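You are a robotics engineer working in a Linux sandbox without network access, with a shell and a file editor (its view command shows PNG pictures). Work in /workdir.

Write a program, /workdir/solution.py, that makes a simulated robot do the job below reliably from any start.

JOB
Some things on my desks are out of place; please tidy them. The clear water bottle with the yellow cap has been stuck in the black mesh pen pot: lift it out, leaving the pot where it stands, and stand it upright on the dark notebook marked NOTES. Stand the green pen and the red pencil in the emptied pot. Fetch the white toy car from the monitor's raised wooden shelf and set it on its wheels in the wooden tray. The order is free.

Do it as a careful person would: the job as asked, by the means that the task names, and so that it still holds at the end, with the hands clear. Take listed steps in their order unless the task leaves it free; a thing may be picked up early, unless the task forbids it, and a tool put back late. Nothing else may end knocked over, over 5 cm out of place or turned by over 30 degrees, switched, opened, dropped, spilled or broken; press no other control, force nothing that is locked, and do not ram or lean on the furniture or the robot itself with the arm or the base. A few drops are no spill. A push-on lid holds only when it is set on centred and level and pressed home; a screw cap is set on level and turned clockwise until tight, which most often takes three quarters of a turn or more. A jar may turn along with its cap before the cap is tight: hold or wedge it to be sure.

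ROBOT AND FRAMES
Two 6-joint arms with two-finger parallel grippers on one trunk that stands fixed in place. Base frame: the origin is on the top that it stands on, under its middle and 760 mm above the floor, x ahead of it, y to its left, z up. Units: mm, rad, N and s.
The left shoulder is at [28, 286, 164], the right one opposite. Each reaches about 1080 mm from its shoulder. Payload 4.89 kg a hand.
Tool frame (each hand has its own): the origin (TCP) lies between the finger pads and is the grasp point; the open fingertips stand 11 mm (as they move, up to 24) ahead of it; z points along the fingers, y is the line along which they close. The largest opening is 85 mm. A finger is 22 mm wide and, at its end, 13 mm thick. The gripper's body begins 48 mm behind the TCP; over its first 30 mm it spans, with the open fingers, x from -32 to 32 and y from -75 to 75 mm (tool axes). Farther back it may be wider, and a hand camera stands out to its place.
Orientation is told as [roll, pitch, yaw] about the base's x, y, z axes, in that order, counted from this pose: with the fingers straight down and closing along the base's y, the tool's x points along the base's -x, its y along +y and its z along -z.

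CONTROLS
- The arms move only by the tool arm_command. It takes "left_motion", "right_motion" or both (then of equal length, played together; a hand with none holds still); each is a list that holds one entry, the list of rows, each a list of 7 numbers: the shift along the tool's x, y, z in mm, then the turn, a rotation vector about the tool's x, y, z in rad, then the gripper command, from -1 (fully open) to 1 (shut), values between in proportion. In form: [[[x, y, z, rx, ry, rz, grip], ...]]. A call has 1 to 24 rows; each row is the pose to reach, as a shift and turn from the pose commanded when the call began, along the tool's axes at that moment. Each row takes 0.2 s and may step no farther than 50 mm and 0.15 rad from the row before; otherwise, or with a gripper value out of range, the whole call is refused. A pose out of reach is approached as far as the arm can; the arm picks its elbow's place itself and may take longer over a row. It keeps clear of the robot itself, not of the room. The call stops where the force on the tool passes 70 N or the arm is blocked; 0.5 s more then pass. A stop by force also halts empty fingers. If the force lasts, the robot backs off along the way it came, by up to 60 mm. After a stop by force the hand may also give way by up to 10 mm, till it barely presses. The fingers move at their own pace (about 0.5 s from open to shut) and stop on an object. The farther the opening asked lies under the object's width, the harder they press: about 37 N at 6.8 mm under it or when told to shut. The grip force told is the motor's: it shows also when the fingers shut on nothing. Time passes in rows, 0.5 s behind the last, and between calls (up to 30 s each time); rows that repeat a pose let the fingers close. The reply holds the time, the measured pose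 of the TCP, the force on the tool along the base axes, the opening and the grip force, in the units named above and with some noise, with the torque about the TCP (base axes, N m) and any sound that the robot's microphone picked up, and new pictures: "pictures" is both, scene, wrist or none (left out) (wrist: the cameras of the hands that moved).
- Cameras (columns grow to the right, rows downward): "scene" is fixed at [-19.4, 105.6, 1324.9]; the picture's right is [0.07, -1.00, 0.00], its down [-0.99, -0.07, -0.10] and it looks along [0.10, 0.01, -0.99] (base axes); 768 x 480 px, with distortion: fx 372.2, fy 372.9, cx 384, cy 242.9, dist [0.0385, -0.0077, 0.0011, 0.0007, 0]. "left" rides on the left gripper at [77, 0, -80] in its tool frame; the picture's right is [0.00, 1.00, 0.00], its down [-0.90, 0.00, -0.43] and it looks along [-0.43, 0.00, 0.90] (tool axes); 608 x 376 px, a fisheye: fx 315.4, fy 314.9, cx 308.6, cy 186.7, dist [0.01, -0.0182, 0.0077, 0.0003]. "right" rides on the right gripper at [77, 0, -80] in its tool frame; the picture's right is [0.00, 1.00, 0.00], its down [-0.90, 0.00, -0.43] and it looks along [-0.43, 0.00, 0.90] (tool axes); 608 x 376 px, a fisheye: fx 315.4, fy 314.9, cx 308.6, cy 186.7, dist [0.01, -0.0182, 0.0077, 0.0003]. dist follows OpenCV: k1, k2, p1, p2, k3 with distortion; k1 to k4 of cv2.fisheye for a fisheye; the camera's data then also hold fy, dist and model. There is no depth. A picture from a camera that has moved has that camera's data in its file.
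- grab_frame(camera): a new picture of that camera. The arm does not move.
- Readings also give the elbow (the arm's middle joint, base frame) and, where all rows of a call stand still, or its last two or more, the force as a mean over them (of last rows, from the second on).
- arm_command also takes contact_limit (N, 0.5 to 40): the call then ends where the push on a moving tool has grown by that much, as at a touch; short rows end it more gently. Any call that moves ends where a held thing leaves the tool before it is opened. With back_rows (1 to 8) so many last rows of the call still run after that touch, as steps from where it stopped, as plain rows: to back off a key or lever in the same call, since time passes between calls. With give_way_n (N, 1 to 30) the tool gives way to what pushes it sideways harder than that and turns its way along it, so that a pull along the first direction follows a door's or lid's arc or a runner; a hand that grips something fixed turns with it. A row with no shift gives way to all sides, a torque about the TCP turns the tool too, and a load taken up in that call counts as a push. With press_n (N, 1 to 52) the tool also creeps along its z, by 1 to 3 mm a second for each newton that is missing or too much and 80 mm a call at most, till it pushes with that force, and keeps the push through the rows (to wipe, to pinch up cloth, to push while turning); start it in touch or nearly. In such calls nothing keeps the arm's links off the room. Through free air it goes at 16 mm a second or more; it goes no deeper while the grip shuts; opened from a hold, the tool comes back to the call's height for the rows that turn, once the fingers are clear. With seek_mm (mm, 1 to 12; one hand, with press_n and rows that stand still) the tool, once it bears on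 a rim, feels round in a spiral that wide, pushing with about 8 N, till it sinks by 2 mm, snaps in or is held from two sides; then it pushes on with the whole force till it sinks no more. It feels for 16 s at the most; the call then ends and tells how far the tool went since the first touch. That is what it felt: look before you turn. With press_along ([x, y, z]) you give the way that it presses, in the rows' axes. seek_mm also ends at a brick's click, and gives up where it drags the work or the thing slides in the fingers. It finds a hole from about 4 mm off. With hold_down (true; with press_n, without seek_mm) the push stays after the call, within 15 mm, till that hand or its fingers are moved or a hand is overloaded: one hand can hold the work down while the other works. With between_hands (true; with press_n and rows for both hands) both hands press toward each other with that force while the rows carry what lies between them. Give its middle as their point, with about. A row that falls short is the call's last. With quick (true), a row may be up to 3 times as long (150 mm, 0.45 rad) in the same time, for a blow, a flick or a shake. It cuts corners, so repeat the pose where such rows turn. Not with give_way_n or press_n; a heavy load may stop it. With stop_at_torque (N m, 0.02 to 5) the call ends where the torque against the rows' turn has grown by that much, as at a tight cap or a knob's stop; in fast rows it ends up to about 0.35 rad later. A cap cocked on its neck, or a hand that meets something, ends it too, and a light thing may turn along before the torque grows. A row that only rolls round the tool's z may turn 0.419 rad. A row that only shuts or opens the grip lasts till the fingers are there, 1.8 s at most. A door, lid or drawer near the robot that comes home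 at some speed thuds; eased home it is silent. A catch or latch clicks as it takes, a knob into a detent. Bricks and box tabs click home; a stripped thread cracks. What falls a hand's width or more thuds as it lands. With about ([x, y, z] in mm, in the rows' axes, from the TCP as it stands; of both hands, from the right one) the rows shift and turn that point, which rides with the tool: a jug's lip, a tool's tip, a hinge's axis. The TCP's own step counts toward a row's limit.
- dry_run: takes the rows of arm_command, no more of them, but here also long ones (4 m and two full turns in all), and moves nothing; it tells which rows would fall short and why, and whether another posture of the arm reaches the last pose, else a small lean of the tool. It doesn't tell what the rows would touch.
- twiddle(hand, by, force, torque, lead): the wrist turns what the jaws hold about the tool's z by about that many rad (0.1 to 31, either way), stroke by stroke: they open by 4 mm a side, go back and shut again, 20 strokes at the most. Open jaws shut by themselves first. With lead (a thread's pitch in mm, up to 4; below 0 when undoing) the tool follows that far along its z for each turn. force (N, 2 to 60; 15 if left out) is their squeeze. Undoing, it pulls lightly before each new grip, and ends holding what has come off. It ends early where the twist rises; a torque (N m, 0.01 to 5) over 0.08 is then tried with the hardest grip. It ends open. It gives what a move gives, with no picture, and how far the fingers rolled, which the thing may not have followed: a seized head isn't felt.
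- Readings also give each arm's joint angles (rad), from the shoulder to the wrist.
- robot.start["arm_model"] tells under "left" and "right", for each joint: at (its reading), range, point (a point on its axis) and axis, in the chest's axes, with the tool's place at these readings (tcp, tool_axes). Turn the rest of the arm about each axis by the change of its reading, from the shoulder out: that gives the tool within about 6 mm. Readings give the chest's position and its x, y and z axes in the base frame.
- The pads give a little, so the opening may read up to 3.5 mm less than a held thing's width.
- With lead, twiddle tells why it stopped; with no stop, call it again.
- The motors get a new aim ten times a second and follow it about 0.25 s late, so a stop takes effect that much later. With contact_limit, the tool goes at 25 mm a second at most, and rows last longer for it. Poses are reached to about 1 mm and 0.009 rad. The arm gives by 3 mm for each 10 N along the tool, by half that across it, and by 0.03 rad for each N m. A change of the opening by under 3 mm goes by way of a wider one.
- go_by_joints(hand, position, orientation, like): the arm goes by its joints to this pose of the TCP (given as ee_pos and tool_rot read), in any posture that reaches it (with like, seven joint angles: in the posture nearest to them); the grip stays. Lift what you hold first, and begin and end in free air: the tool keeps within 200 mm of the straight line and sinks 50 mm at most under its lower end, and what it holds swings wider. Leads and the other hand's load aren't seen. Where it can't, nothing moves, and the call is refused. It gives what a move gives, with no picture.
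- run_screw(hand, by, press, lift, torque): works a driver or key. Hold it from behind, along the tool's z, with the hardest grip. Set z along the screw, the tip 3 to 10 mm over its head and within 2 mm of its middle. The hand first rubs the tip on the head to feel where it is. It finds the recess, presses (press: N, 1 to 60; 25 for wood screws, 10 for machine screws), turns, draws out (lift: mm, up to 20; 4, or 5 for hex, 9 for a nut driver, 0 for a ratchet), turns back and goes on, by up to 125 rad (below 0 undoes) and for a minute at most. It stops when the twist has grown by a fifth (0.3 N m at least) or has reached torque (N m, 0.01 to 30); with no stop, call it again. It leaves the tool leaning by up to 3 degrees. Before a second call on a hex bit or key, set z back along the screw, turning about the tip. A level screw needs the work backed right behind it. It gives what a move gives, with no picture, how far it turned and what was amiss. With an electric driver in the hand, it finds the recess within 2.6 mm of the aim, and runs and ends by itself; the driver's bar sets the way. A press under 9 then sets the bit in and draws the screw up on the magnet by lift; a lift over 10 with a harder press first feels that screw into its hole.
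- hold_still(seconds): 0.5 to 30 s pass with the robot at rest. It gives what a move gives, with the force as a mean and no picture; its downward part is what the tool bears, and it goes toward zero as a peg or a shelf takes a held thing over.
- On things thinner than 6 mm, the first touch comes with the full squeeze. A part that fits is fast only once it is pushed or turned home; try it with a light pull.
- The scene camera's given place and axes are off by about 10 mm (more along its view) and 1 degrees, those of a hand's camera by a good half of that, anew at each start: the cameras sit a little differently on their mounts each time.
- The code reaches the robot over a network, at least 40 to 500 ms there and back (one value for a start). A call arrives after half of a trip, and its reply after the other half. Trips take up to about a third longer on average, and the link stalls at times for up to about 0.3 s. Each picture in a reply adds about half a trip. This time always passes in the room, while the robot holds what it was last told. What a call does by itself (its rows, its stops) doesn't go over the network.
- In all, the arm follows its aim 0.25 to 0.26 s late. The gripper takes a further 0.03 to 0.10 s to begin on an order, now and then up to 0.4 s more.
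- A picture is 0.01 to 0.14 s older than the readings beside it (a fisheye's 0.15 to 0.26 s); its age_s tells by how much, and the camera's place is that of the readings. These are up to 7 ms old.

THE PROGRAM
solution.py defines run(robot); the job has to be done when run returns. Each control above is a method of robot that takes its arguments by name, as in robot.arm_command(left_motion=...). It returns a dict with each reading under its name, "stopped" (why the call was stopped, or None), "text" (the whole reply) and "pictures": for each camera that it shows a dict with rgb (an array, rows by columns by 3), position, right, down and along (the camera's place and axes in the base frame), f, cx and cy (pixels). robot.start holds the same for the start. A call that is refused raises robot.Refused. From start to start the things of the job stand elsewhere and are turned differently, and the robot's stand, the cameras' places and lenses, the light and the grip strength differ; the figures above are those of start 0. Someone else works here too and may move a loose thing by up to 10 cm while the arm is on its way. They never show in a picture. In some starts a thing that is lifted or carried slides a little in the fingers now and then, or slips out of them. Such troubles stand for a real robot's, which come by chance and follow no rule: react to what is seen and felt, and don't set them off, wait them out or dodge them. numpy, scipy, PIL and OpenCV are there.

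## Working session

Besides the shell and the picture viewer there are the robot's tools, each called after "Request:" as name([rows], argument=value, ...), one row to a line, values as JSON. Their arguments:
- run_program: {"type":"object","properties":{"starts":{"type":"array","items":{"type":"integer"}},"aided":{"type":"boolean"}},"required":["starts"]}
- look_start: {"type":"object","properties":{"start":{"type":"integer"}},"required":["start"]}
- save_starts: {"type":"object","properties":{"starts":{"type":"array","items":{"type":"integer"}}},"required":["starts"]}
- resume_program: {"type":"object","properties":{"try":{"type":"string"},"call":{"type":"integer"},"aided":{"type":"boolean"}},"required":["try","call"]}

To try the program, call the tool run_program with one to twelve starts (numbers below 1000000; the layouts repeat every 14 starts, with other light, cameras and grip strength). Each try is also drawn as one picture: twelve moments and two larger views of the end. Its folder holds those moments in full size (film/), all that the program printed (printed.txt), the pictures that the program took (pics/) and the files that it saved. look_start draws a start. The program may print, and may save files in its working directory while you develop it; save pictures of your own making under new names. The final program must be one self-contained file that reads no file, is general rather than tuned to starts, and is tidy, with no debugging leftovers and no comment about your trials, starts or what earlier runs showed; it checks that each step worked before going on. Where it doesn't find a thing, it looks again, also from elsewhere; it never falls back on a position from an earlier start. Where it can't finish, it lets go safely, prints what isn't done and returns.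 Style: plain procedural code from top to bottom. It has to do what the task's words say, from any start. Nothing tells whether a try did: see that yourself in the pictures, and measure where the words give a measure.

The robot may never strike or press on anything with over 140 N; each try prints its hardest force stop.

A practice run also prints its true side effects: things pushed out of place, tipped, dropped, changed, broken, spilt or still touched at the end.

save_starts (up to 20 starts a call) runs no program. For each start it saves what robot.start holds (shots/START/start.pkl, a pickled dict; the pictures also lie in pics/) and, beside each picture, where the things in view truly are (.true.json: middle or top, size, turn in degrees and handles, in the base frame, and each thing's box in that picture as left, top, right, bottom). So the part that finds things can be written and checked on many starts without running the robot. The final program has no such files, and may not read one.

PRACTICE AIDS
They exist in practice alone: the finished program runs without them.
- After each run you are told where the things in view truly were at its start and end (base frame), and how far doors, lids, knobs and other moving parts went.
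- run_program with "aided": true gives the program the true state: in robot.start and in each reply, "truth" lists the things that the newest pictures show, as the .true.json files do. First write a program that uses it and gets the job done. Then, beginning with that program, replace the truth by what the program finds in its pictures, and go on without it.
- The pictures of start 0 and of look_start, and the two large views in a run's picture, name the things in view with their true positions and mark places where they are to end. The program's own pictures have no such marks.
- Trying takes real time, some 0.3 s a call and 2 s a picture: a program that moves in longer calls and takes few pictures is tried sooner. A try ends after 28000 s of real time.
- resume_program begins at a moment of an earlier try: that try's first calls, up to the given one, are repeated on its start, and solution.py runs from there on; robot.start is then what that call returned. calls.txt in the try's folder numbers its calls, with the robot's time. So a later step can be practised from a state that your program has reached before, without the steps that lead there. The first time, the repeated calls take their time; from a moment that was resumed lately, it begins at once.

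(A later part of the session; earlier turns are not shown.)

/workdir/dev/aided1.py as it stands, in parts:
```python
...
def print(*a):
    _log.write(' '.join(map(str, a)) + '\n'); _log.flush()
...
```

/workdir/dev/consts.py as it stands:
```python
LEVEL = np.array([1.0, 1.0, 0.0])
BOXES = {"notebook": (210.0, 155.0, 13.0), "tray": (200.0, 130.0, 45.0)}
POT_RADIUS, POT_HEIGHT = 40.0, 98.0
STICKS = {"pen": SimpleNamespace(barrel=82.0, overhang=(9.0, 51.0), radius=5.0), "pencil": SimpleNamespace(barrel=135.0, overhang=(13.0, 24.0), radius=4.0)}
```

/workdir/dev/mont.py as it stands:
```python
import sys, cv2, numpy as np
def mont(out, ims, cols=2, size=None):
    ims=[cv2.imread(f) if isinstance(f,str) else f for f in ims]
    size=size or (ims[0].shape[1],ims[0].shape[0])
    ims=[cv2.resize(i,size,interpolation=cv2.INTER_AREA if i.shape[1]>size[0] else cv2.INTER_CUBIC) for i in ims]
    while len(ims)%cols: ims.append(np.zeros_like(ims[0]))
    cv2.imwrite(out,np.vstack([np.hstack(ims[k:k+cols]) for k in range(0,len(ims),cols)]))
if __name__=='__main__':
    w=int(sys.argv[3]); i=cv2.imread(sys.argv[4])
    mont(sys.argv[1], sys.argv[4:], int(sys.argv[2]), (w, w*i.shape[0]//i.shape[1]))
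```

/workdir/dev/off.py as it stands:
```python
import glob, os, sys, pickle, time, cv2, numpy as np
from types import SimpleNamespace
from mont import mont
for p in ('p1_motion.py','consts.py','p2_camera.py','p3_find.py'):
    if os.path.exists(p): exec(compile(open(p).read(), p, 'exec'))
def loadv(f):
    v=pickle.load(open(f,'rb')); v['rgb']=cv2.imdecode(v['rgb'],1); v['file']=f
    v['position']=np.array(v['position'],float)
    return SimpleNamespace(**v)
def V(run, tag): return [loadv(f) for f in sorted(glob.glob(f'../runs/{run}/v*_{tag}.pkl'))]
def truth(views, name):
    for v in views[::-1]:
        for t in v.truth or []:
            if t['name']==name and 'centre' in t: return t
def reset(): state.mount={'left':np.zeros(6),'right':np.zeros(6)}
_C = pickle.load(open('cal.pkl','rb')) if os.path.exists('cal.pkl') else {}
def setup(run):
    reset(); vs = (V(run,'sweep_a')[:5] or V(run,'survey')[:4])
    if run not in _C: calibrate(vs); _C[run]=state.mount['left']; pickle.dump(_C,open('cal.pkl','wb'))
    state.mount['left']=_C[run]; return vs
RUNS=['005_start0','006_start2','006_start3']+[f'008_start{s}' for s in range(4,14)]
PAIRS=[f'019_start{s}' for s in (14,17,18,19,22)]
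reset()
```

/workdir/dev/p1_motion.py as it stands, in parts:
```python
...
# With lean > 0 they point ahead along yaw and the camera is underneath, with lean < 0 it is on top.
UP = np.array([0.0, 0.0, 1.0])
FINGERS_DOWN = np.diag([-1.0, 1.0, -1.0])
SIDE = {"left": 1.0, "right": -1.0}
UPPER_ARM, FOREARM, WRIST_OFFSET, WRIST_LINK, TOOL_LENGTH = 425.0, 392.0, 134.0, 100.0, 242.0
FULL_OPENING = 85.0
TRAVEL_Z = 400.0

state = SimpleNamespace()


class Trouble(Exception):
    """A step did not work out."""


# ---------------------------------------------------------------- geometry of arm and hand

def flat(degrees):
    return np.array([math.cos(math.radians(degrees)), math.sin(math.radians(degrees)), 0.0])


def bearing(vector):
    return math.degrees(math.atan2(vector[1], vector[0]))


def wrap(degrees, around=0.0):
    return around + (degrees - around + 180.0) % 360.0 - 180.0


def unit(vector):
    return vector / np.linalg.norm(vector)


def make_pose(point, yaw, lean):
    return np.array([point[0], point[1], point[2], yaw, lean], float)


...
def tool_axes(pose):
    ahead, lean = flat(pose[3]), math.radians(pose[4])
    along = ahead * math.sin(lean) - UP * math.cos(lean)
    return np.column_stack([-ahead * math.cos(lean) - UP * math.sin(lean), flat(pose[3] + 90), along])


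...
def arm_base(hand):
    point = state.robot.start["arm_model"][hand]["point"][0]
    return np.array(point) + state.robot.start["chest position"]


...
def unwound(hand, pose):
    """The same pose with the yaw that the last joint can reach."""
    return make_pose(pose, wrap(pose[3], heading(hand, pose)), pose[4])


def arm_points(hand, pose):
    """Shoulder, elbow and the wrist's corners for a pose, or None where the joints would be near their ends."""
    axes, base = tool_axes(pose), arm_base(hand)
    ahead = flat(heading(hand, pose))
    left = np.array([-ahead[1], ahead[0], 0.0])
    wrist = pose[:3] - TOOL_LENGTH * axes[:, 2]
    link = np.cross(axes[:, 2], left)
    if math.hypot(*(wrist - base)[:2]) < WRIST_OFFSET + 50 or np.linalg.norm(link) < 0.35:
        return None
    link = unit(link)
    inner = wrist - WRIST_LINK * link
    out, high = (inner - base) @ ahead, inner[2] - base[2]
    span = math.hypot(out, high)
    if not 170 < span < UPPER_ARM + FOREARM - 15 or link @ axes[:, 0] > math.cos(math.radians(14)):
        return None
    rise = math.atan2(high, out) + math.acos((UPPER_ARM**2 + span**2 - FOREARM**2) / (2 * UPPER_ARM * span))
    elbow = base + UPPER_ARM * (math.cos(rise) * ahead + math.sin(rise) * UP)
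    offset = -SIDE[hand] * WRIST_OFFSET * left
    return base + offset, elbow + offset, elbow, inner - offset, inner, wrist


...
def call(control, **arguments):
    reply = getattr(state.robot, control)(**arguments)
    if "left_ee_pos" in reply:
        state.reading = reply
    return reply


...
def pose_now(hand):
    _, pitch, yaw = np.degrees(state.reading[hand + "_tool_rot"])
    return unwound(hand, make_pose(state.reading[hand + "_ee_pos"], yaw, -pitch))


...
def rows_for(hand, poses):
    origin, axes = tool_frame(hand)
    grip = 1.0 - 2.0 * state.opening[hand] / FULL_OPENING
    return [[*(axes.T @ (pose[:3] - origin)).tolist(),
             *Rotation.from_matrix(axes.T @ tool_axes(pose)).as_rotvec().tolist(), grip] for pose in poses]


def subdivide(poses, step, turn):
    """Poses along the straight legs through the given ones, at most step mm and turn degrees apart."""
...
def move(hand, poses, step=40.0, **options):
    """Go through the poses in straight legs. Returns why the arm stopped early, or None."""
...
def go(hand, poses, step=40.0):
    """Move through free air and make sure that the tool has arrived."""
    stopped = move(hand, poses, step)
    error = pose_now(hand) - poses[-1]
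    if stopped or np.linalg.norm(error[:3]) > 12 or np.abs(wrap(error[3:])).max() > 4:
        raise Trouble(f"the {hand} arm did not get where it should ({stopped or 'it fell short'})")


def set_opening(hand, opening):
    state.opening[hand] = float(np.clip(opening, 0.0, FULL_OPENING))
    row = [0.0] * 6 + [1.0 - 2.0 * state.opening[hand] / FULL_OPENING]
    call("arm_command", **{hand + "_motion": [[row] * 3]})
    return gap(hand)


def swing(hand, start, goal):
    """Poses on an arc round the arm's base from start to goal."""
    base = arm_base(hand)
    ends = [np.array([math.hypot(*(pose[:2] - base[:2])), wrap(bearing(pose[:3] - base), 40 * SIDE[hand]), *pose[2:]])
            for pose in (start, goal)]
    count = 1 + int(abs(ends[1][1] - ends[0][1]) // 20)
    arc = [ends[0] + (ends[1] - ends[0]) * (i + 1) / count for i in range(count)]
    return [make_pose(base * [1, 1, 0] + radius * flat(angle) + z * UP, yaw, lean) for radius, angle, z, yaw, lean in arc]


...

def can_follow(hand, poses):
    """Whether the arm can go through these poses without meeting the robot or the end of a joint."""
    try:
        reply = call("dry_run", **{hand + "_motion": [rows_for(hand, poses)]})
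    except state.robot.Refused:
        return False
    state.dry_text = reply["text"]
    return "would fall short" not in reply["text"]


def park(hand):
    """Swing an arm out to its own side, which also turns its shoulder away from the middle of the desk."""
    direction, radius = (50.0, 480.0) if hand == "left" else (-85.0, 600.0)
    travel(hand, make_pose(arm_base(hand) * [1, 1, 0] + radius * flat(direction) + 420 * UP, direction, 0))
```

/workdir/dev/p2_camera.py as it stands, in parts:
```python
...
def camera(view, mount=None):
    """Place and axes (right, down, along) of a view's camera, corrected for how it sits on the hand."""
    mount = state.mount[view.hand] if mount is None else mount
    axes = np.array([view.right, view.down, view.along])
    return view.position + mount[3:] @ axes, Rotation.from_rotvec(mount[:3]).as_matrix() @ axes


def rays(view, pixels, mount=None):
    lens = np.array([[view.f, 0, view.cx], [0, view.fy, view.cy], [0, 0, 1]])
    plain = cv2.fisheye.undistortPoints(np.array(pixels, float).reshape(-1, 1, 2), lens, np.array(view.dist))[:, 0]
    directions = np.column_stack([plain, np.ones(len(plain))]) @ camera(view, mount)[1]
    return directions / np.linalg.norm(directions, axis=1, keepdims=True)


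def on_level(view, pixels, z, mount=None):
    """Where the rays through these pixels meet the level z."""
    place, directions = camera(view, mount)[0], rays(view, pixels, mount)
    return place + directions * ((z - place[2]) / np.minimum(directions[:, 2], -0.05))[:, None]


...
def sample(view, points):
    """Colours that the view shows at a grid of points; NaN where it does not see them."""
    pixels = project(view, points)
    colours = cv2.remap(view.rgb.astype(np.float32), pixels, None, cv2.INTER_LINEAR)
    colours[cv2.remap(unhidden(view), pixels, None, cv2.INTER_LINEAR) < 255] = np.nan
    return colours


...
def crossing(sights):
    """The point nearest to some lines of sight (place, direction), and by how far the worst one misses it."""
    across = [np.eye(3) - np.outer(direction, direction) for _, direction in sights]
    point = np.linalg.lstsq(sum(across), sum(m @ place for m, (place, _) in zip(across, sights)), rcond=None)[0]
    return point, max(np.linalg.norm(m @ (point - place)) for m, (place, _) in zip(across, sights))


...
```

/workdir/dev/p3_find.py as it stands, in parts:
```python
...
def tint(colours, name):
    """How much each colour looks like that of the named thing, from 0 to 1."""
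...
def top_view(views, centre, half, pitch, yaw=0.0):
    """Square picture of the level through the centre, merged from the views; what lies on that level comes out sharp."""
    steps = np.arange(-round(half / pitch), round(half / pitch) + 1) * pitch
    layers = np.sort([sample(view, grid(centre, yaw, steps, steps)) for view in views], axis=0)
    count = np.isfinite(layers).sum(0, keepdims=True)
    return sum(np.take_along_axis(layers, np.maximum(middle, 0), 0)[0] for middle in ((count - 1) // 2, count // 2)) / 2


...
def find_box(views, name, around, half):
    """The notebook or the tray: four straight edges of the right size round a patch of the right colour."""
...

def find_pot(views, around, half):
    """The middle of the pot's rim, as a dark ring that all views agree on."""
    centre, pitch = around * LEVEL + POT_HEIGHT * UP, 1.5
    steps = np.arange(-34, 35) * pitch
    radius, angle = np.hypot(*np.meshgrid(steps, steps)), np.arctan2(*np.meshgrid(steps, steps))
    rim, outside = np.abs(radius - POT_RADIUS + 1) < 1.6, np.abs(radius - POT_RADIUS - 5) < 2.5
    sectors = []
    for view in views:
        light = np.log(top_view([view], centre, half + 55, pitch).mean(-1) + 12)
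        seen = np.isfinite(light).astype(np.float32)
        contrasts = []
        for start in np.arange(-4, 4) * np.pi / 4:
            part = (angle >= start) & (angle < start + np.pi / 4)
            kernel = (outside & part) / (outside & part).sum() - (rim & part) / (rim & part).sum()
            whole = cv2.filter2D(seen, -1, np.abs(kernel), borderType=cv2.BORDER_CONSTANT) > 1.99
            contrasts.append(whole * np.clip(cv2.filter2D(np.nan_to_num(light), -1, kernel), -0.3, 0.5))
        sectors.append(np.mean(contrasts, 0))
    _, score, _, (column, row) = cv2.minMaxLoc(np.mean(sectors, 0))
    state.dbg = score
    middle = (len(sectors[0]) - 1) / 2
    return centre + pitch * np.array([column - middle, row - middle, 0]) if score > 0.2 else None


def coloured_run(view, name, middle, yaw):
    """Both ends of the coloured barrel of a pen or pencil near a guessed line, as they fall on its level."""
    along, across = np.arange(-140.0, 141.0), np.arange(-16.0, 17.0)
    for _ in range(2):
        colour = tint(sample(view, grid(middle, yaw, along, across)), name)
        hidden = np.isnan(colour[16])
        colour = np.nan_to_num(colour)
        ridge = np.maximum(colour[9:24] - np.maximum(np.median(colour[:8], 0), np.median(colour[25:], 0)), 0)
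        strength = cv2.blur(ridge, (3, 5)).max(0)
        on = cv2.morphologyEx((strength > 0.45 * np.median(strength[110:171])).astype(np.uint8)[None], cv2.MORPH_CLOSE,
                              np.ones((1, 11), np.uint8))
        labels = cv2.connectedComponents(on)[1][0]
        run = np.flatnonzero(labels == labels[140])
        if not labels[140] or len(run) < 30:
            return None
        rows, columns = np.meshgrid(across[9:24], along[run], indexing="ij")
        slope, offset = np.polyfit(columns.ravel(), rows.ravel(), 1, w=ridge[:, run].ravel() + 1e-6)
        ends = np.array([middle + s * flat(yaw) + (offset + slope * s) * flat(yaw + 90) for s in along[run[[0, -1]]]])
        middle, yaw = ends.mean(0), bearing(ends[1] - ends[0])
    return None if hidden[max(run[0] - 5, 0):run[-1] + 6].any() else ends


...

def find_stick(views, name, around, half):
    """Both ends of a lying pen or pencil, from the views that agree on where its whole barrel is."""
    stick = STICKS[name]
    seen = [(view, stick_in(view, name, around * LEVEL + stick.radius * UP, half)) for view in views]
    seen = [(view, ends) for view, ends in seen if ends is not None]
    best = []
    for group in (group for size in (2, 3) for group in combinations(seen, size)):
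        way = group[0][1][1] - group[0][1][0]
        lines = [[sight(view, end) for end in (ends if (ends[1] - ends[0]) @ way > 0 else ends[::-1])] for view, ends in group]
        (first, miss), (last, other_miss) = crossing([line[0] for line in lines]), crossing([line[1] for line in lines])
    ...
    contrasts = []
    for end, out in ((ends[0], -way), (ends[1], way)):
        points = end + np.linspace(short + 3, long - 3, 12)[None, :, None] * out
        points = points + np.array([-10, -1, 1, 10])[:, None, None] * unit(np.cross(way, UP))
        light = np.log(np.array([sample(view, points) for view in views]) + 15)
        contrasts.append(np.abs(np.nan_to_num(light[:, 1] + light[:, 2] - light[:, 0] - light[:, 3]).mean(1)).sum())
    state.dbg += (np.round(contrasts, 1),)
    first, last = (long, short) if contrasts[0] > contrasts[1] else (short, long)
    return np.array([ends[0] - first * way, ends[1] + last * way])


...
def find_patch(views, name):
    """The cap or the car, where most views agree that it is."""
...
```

View /workdir/dev/v.png

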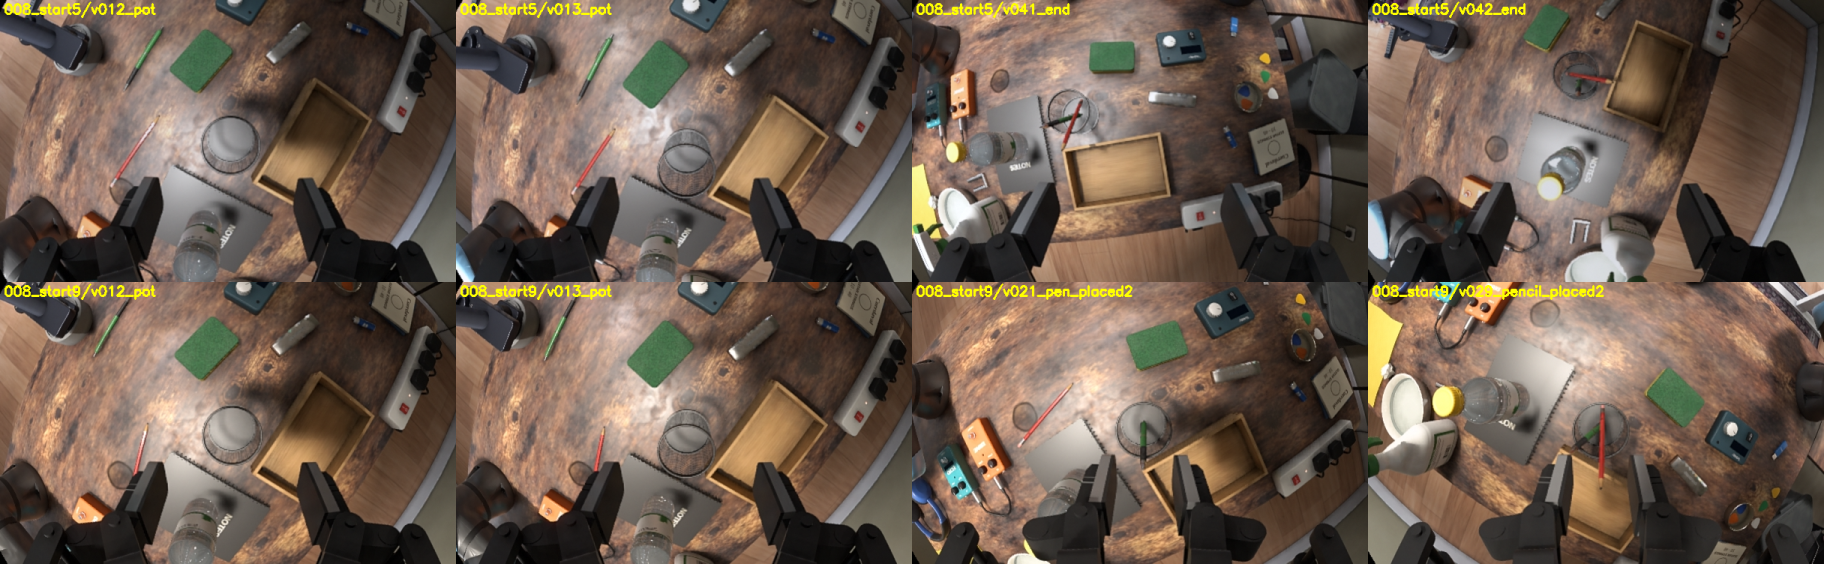

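```bash
cd /workdir/dev; cat > t_pot2.py <<'E'
from off import *
def fp(views, around, half, H, R, w, mode):
    centre, pitch = around * LEVEL + H * UP, 1.0
    steps = np.arange(-48, 49) * pitch
    radius, angle = np.hypot(*np.meshgrid(steps, steps)), np.arctan2(*np.meshgrid(steps, steps))
    rim = np.abs(radius - R) < w
    outside = np.abs(radius - R - 4) < 1.5
    if 'i' in mode: outside |= np.abs(radius - R + 4) < 1.5
    sc=[]
    for view in views:
        col=top_view([view], centre, half + 55, pitch)
        light = np.log((col[...,0] if 'r' in mode else col.mean(-1)) + 12)
        seen = np.isfinite(light).astype(np.float32)
        con=[]; wh=[]
        for start in np.arange(-6, 6) * np.pi / 6:
            part = (angle >= start) & (angle < start + np.pi / 6)
            kernel = (outside & part) / (outside & part).sum() - (rim & part) / (rim & part).sum()
            whole = cv2.filter2D(seen, -1, np.abs(kernel), borderType=cv2.BORDER_CONSTANT) > 1.99
            c=cv2.filter2D(np.nan_to_num(light), -1, kernel)
            con.append(whole*np.clip(c,-.3 if 'n' in mode else 0,0.3)/0.3); wh.append(whole)
        sc.append(np.sum(con,0)/np.maximum(np.sum(wh,0),9))
    S=np.mean(sc,0); m=(len(S)-1)/2
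    _,s,_,(c,r)=cv2.minMaxLoc(S)
    S2=S.copy(); cv2.circle(S2,(int(m),int(m)),22,0,-1)
    S1=S[int(m)-6:int(m)+7,int(m)-6:int(m)+7]
    return S1.max(), S2.max(), c-m, r-m
D=[]
for run in RUNS[::1]:
    vs=setup(run); pot=np.array(truth(vs,'lid')['centre'],float)*LEVEL
    D.append((run,pot,V(run,'pot'),V(run,'pen_placed2')))
for H,R,w,mode in [(98,39,1.6,'n'),(98,39,1.2,'in'),(98,39,1.2,'irn'),(98,39,1.2,'ir'),(95,39,1.2,'irn'),(101,39,1.2,'irn'),(98,38,1.2,'irn'),(98,40,1.2,'irn')]:
    a=[];b=[]
    for run,pot,pv,p2 in D:
        setup(run); a.append(fp(pv,pot,110,H,R,w,mode)); b.append(fp(p2,pot,110,H,R,w,mode))
    a=np.array(a);b=np.array(b)
    print(H,R,w,mode,'pair min/mean %.2f %.2f false max %.2f'%(a[:,0].min(),a[:,0].mean(),a[:,1].max()),a[:,2:].mean(0).round(1),'single %.2f %.2f false %.2f'%(b[:,0].min(),b[:,0].mean(),b[:,1].max()))
E
time python3 t_pot2.py
```

```text
98 39 1.6 n pair min/mean 0.70 0.77 false max 0.34 [-1.1  2.3] single 0.52 0.79 false 0.46
98 39 1.2 in pair min/mean 0.56 0.67 false max 0.27 [-0.8  2. ] single 0.36 0.73 false 0.34
98 39 1.2 irn pair min/mean 0.61 0.72 false max 0.28 [-0.8  2. ] single 0.38 0.77 false 0.34
98 39 1.2 ir pair min/mean 0.64 0.73 false max 0.30 [-0.7  2. ] single 0.41 0.78 false 0.37
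95 39 1.2 irn pair min/mean 0.77 0.82 false max 0.28 [-0.7  1.3] single 0.36 0.80 false 0.33
101 39 1.2 irn pair min/mean 0.37 0.51 false max 0.27 [-1.3  3.3] single 0.37 0.72 false 0.34
98 38 1.2 irn pair min/mean 0.72 0.77 false max 0.27 [-1.2  1.8] single 0.33 0.83 false 0.37
98 40 1.2 irn pair min/mean 0.32 0.42 false max 0.28 [-0.3  2.8] single 0.34 0.55 false 0.32
real	1m37.367s
user	1m33.084s
sys	0m5.215s
```

```bash
cd /workdir/dev; cat exp3.py | cut -c1-260; grep -h " plan " ../runs/008_*/log.txt | cut -c1-150 | head -30; cat > t_mon.py <<'E'
from off import *
run='019_start14'; setup(run)
a=V(run,'sweep_a')[5]; b=V(run,'car_far_a')[0]; c=V(run,'sweep_a')[6]
print(crossing([(camera(a)[0],rays(a,[374,324])[0]),(camera(b)[0],rays(b,[588,43])[0])]))
print(on_level(c,[[190,356],[250,363],[330,366],[420,360],[490,349]],345).round())
print(on_level(a,[[338,325],[420,328],[520,312],[600,291]],345).round())
E
python3 t_mon.py
```

```text
def run(robot):
    import builtins
    hand='left'
    state.robot, state.reading, state.opening, state.active = robot, robot.start, {"left": 0.0, "right": 85.0}, 'left'
    state.reading = call('hold_still', seconds=0.5)
    base = arm_base(hand)*[1,1,0]; builtins.print(base)
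    p = pose_now(hand)
    go(hand, [make_pose([100,760,200], 270, -10), make_pose([100,760,200], 90, -10)])
    can_follow(hand, [make_pose(base + 300*flat(80) + 100*UP, 80, -38)]); builtins.print(state.dry_text)
    for lean, dy in ((-38,0), (-20,0), (0,0), (-38, 40), (-38,-40), (-55,0), (20,180)):
        row = []
        for z in (70, 140, 250, 350):
            best = None
            for r in (300, 260, 230, 200, 180, 160, 140, 120):
                way = [make_pose(base + 330*flat(80) + z*UP, 80+dy/2, lean), make_pose(base + 330*flat(60) + z*UP, 60+dy, lean)] + [make_pose(base + r*flat(a) + z*UP, a+dy, lean) for a in (50, 30, 10)]
                if can_follow(hand, way): best = r
                else: break
            row.append((z, best, state.dry_text[28:75].replace("the arm would meet ","")))
        builtins.print(lean, dy, [(a,b) for a,b,c in row], row[0][2])
59.4 pen plan left [126. -59.  27. -65. -35.] [400.  -0. 118. -60.  41.] 118 139
92.9 pencil plan left [245. -76.  27.  94. -35.] [402.   7. 147.   0.  41.] 132 80
56.2 pen plan left [264. -86.  27. -84. -25.] [399.   1. 113. -60.  51.] 79 79
73.4 pen plan left [272. -83.  27. -83. -25.] [399.   2. 114. -60.  51.] 69 73
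105.1 pen plan left [267. -71.  27. -89. -25.] [399.   1. 113. -60.  51.] 82 82
137.4 pencil plan left [162. -76.  27. -36. -35.] [402.   7. 147.   0.  41.] 77 80
57.6 pen plan left [239.  20.  27.  98. -35.] [349.  51. 118. -30.  41.] 129 106
96.0 pencil plan left [143. -57.  27. -69. -25.] [342.  50. 143. -90.  51.] 81 108
61.6 pen plan left [  77. -175.   27.  -93.  -25.] [399.   1. 113. -60.  51.] 108 110
100.6 pencil plan left [157.  42.  27. -98. -35.] [ 393.    1.  147. -120.   41.] 178 95
62.3 pen plan left [138. 188.  27. -50. -35.] [350.  50. 118. -30.  41.] 163 111
95.9 pencil plan left [ 151. -146.   27.  -48.  -15.] [343.  50. 138. -90.  61.] 42 80
49.8 pen plan left [134.   4.  27. -91. -35.] [350.  -0. 118. -60.  41.] 142 141
76.5 pencil plan left [215. -61.  27.  82. -35.] [352.   7. 147.   0.  41.] 115 80
63.8 pen plan left [256. -11.  27.  -9. -25.] [399.   1. 113. -30.  51.] 72 86
99.8 pen plan left [260. -11.  27. -10. -25.] [399.   1. 113. -30.  51.] 68 83
121.7 pen plan left [261. -10.  27.  -9. -25.] [399.   1. 113. -30.  51.] 70 85
158.0 pencil plan left [ 119. -181.   27.  -43.  -35.] [393.  -2. 147. -90.  41.] 58 86
174.6 pencil plan left [ 180. -125.   27.  -43.  -25.] [393.  -1. 143. -90.  51.] 87 111
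61.1 pen plan left [  79.   91.   27. -134.  -15.] [399.   2. 109. -60.  61.] 316 155
98.7 pencil plan left [232. -51.  27.  44. -35.] [402.   7. 147.   0.  41.] 119 80
53.4 pen plan left [100. 145.  27.  17. -35.] [350.  -0. 118. -30.  41.] 290 110
84.8 pencil plan left [ 220. -136.   27.  -89.  -15.] [343.  -0. 138. -90.  61.] 62 62
57.1 pen plan left [ 97.  71.  27.  92. -15.] [398.   1. 109. -30.  61.] 304 122
98.2 pencil plan left [ 278. -107.   27.  105.  -35.] [399.   7. 147.  30.  41.] 98 56
(array([106.86116418, 898.51900338, 347.89071209]), np.float64(0.3100488547580681))
[[  92.  998.  345.]
 [  18. 1004.  345.]
 [ -77. 1013.  345.]
 [-193. 1020.  345.]
 [-304. 1028.  345.]]
[[ 138.  901.  345.]
 [  58.  930.  345.]
 [ -65.  943.  345.]
 [-221.  961.  345.]]
```

```bash
cd /workdir/dev; python3 - <<'E'
s=open('p1_motion.py').read()
# constants
s=s.replace('''UP = np.array([0.0, 0.0, 1.0])
''','''UP, LEVEL = np.array([0.0, 0.0, 1.0]), np.array([1.0, 1.0, 0.0])
''')
s=s.replace('''TRAVEL_Z = 400.0
''','''TRAVEL_Z = 400.0

# Balls (x, y, z, radius in tool axes) that cover the hand with its camera, and its fingers.
HAND = [(0, 55, -55, 22), (0, -55, -55, 22), (0, 0, -85, 42), (0, 0, -130, 42), (0, 0, -180, 42), (0, 0, -242, 58),
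        (82, 0, -88, 22)]
FINGERS = [(0, 30, 0, 30), (0, -30, 0, 30)]

# Places to look round from: direction and distance from the arm's base, yaw and lean (mirrored for the right arm).
FRONT_LOOKOUTS = [(-25, 470, -25, -20), (-52, 640, -72, -20), (-72, 520, -142, -15), (-50, 380, -10, -10), (-50, 380, -80, 5)]
SIDE_LOOKOUTS = [(75, 330, 85, 15), (95, 340, 95, 10), (115, 330, 95, 15)]
SPARE_LOOKOUTS = [(-75, 400, -75, 0), (-62, 680, -110, -10), (-35, 560, -35, 0), (0, 380, 20, -10), (45, 300, 90, -15)]

# Sizes of the things. A stick has a coloured barrel, and its ends stand out from that by a short and a long overhang.
BOXES = {"notebook": (210.0, 155.0, 13.0), "tray": (200.0, 130.0, 45.0)}
STICKS = {"pen": SimpleNamespace(barrel=82.0, overhang=(9.0, 51.0), radius=5.0),
          "pencil": SimpleNamespace(barrel=135.0, overhang=(13.0, 24.0), radius=4.0)}
POT_RADIUS, POT_HEIGHT, POT_FLOOR = 40.0, 96.0, 4.0
BOTTLE_RADIUS, CAP_HEIGHT, CAP_WIDTH = 32.0, 210.0, 31.0
CAR_WIDTH, CAR_MIDDLE, TRAY_FLOOR = 27.5, 9.0, 6.0
''')
i=s.index('def swing(')
s=s[:i]+'''def can_follow(hand, poses):
    """Whether the arm can go through these poses without meeting the robot or the end of a joint."""
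    try:
        reply = call("dry_run", **{hand + "_motion": [rows_for(hand, poses)]})
    except state.robot.Refused:
        return False
    return "would fall short" not in reply["text"]


# ---------------------------------------------------------------- keeping clear of things

def obstacles():
    """Upright posts (x, y, radius, top) for everything that stands about."""
    posts = [[*state.places[name].middle[:2], radius, state.places[name].middle[2] + extra]
             for name, radius, extra in (("cap", BOTTLE_RADIUS, -25), ("cap", 17, 9), ("pot", POT_RADIUS, 3))
             if name in state.places]
    return np.array(state.posts + posts + [[0, 0, 0, -1000]])


def clearance(hand, poses, load=FINGERS):
    """Least room round the arm on the legs through these poses. The load lists more balls that ride on the tool."""
    riding, balls = np.array(HAND + load, float), []
    for pose in [poses[0], *subdivide(poses, 40.0, 15.0)]:
        joints = arm_points(hand, pose)
        if joints is None:
            return -math.inf
        balls.append(np.column_stack([riding[:, :3] @ tool_axes(pose).T + pose[:3], riding[:, 3]]))
        balls += [np.column_stack([np.linspace(a, b, 5), np.full(5, 55.0)]) for a, b in zip(joints, joints[1:])]
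    x, y, z, radius = np.vstack(balls).T[..., None]
    post_x, post_y, post_radius, top = obstacles().T
    aside = np.maximum(np.hypot(x - post_x, y - post_y) - post_radius, 0)
    return (np.hypot(aside, np.maximum(z - top, 0)) - radius).min()


def around_base(hand, direction, distance, z, yaw, lean):
    return make_pose(arm_base(hand) * LEVEL + distance * flat(direction) + z * UP, yaw, lean)


def from_base(hand, point):
    """Direction and distance of a point from the arm's base."""
    way = point[:2] - arm_base(hand)[:2]
    return wrap(bearing(way), 40 * SIDE[hand]), np.linalg.norm(way)


def route(hand, start, goal, load=FINGERS, lowest=300.0):
    """Up, round the arm's base and down to the goal, as low as leaves room. Returns the poses and the room."""
    goal, routes = unwound(hand, goal), []
    for height in np.append(np.arange(lowest, TRAVEL_Z, 70.0), TRAVEL_Z):
        ends = np.array([[*from_base(hand, pose), max(pose[2], height), *pose[3:]] for pose in (start, goal)])
        arc = [around_base(hand, *step) for step in np.linspace(*ends, 2 + int(np.ptp(ends[:, 0]) // 20))]
        routes.append(([*arc, goal], clearance(hand, arc, load)))
        if routes[-1][1] > 30:
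            break
    return max(routes, key=lambda entry: entry[1])


def travel(hand, goal, load=FINGERS, lowest=300.0, step=40.0):
    go(hand, route(hand, pose_now(hand), goal, load, lowest)[0], step)


def park(hand):
    """Swing an arm out to its own side, which also turns its shoulder away from the middle of the desk."""
    direction, distance = (50.0, 480.0) if hand == "left" else (-85.0, 600.0)
    travel(hand, around_base(hand, direction, distance, TRAVEL_Z + 20, direction, 0), lowest=TRAVEL_Z + 20)
'''
s=s.replace('''    """Shoulder, elbow and the wrist's corners for a pose, or None where the joints would be near their ends."""''','''    """The elbow and the wrist's three corners for a pose, or None where the joints would be near their ends."""''')
s=s.replace('''    offset = -SIDE[hand] * WRIST_OFFSET * left
    return base + offset, elbow + offset, elbow, inner - offset, inner, wrist
''','''    return elbow, inner + SIDE[hand] * WRIST_OFFSET * left, inner, wrist
''')
s=s.replace('''def unit(vector):''','''def half_wrap(degrees, around=0.0):
    return around + (degrees - around + 90.0) % 180.0 - 90.0


def unit(vector):''')
s=s.replace('''def set_opening(''','''def feel(hand, poses, limit):
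    """Go slowly through the poses until the tool touches something. Returns whether it did."""
    stopped = move(hand, poses, 4.0, contact_limit=limit)
    if stopped and "force" not in stopped:
        raise Trouble(stopped)
    return bool(stopped)


def set_opening(''')
open('p1_motion.py','w').write(s)
open('consts.py','w').write('')

s=open('p3_find.py').read()
i=s.index('def find_pot'); j=s.index('def coloured_run')
s=s[:i]+'''def find_pot(views, around, half):
    """The middle of the pot's rim, as a thin dark ring that the views agree on."""
    centre, steps = around * LEVEL + POT_HEIGHT * UP, np.arange(-48.0, 49.0)
    radius, angle = np.hypot(*np.meshgrid(steps, steps)), np.arctan2(*np.meshgrid(steps, steps))
    off_rim = np.abs(radius - POT_RADIUS + 1.5)
    sectors = [np.floor(angle / np.pi * 6) == sector for sector in range(-6, 6)]
    rings = [(sector & (np.abs(off_rim - 4) < 1.5), sector & (off_rim < 1.2)) for sector in sectors]
    kernels = [beside / beside.sum() - rim / rim.sum() for beside, rim in rings]
    scores = []
    for view in views:
        light = np.log(top_view([view], centre, half + 50, 1.0)[..., 0] + 12)
        seen, light = np.isfinite(light).astype(np.float32), np.nan_to_num(light)
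        whole = np.array([cv2.filter2D(seen, -1, np.abs(kernel), borderType=cv2.BORDER_CONSTANT) > 1.99 for kernel in kernels])
        darker = np.array([np.clip(cv2.filter2D(light, -1, kernel) / 0.3, -1, 1) for kernel in kernels])
        scores.append((whole * darker).sum(0) / np.maximum(whole.sum(0), 9))
    _, score, _, (column, row) = cv2.minMaxLoc(np.sort(scores, 0)[-2:].mean(0))
    state.dbg = score
    middle = len(scores[0]) // 2
    return SimpleNamespace(middle=centre + [column - middle, row - middle, 0]) if score > 0.5 else None


'''+s[j:]
s=s.replace('''def find_stick(views, name, around, half):
    """Both ends of a lying pen or pencil, from the views that agree on where its whole barrel is."""''','''def find_stick(views, name, around, half):
    """A lying pen or pencil with both its ends, from the views that agree on where its whole barrel is."""''')
s=s.replace('''    return np.array([ends[0] - first * way, ends[1] + last * way])
''','''    ends = np.array([ends[0] - first * way, ends[1] + last * way])
    return SimpleNamespace(middle=ends.mean(0), ends=ends, overhangs=(first, last))


def barrel_end(view, name, start, way):
    """How far the coloured barrel of a stick seems to reach from a point along a line, or None if it is not there."""
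    along, across = np.arange(20.0, 140.0), np.arange(-14.0, 15.0)
    points = start + along[None, :, None] * way + across[:, None, None] * view.tool[1][:, 1]
    colour = np.nan_to_num(tint(sample(view, points), name))
    ridge = cv2.blur(colour, (1, 3))[8:21].max(0) - np.minimum(colour[:4].mean(0), colour[-4:].mean(0))
    on = cv2.morphologyEx(np.uint8(ridge > 0.5 * max(np.percentile(ridge, 90), 0.5))[None], cv2.MORPH_CLOSE, np.ones((1, 9), np.uint8))
    count, _, runs, _ = cv2.connectedComponentsWithStats(on)
    first, _, length = max(runs[1:, :3].tolist(), key=lambda run: run[2], default=(0, 0, 0))
    return along[first + length - 1] if length >= 12 else None
''')
s+='''

def find(views, name):
    """A thing in these views, or None. It has a middle, and a yaw or ends if it is long."""
    if name in ("cap", "car"):
        return find_patch(views, name)
    spots = np.array([on_level(view, [view.cx, view.cy - 40], 0)[0] for view in views])
    around = spots.mean(0)
    half = 220 + np.linalg.norm(spots - around, axis=1).max()
    if name == "pot":
        return find_pot(views, around, half)
    return (find_box if name in BOXES else find_stick)(views, name, around, half)
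'''
open('p3_find.py','w').write(s)
E
cat > t_box.py <<'E'
from off import *
for run in RUNS[3::2]+PAIRS:
    vs=setup(run); o=[run[4:]]; t0=time.time()
    for name,tn in (('notebook','notebook'),('tray','wooden tray')):
        t=truth(vs,tn); f=find(vs,name); s=state.dbg
        o+=[name,None if f is None else (f.middle-t['centre'])[:2].round(), round(s,2)]
        if f is not None: o+=[round(half_wrap(f.yaw-t['yaw']))]
        c=np.array(t['centre'],float); fs=[]
        for d in ([-300,0,0],[-100,330,0],[0,-330,0]):
            find_box(vs,name,c+d,130); fs.append(state.dbg)
            for v in vs[:3]: find_box([v],name,c+d,130); fs.append(state.dbg)
        fs=np.array(fs).reshape(3,4)
        o+=['false %.2f single %.2f'%(fs[:,0].max(),fs[:,1:].max())]
    for name in STICKS:
        t=truth(vs,name); f=find(vs,name); o+=[name,None if f is None else (f.middle-t['centre']).round()]
    print(*o,'%.0fs'%(time.time()-t0))
E
python3 t_box.py
```

```text
start4 notebook [-3. -3.] 0.92 -89 false 0.22 single 0.33 tray [-2. -1.] 0.9 0 false 0.11 single 0.12 pen [-0.  1.  0.] pencil None 15s
start6 notebook [ 0. -0.] 0.86 -89 false 0.12 single 0.18 tray [-2.  1.] 0.76 0 false 0.20 single 0.21 pen [-3. -0.  0.] pencil [-1.  1. -0.] 15s
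start8 notebook [-0.  0.] 0.89 -89 false 0.16 single 0.29 tray [0. 2.] 0.89 0 false 0.15 single 0.15 pen [-1.  1.  0.] pencil [1. 2. 8.] 17s
start10 notebook [-3. -3.] 0.9 -89 false 0.13 single 0.22 tray [-2. -4.] 0.83 0 false 0.22 single 0.21 pen [-2.  1.  0.] pencil [-1. -1.  0.] 16s
start12 notebook [-2. -3.] 0.95 -89 false 0.19 single 0.23 tray [-1.  2.] 0.92 0 false 0.19 single 0.19 pen [-2. -1.  0.] pencil [-0. -1.  0.] 16s
start14 notebook [-1. -1.] 0.7 -89 false 0.17 single 0.29 tray [-1.  3.] 0.86 0 false 0.15 single 0.13 pen [ 1. -1.  0.] pencil [-2.  0. -0.] 19s
start17 notebook [-3.  1.] 0.63 -89 false 0.10 single 0.26 tray [1. 2.] 0.82 0 false 0.18 single 0.14 pen [-3. -1.  0.] pencil [-1. -1.  0.] 18s
start18 notebook [-1. -1.] 0.75 -89 false 0.11 single 0.16 tray [-1.  3.] 0.83 0 false 0.20 single 0.23 pen None pencil [-6.  8. -0.] 19s
start19 notebook [-3. -2.] 0.75 -89 false 0.09 single 0.17 tray [-2. -1.] 0.83 0 false 0.19 single 0.21 pen [ 1. -0.  0.] pencil [-2. -3.  0.] 19s
start22 notebook [-4. -3.] 0.75 88 false 0.10 single 0.19 tray [-4. -1.] 0.81 0 false 0.15 single 0.17 pen [-2.  0. -0.] pencil [-0. -3.  0.] 19s
```

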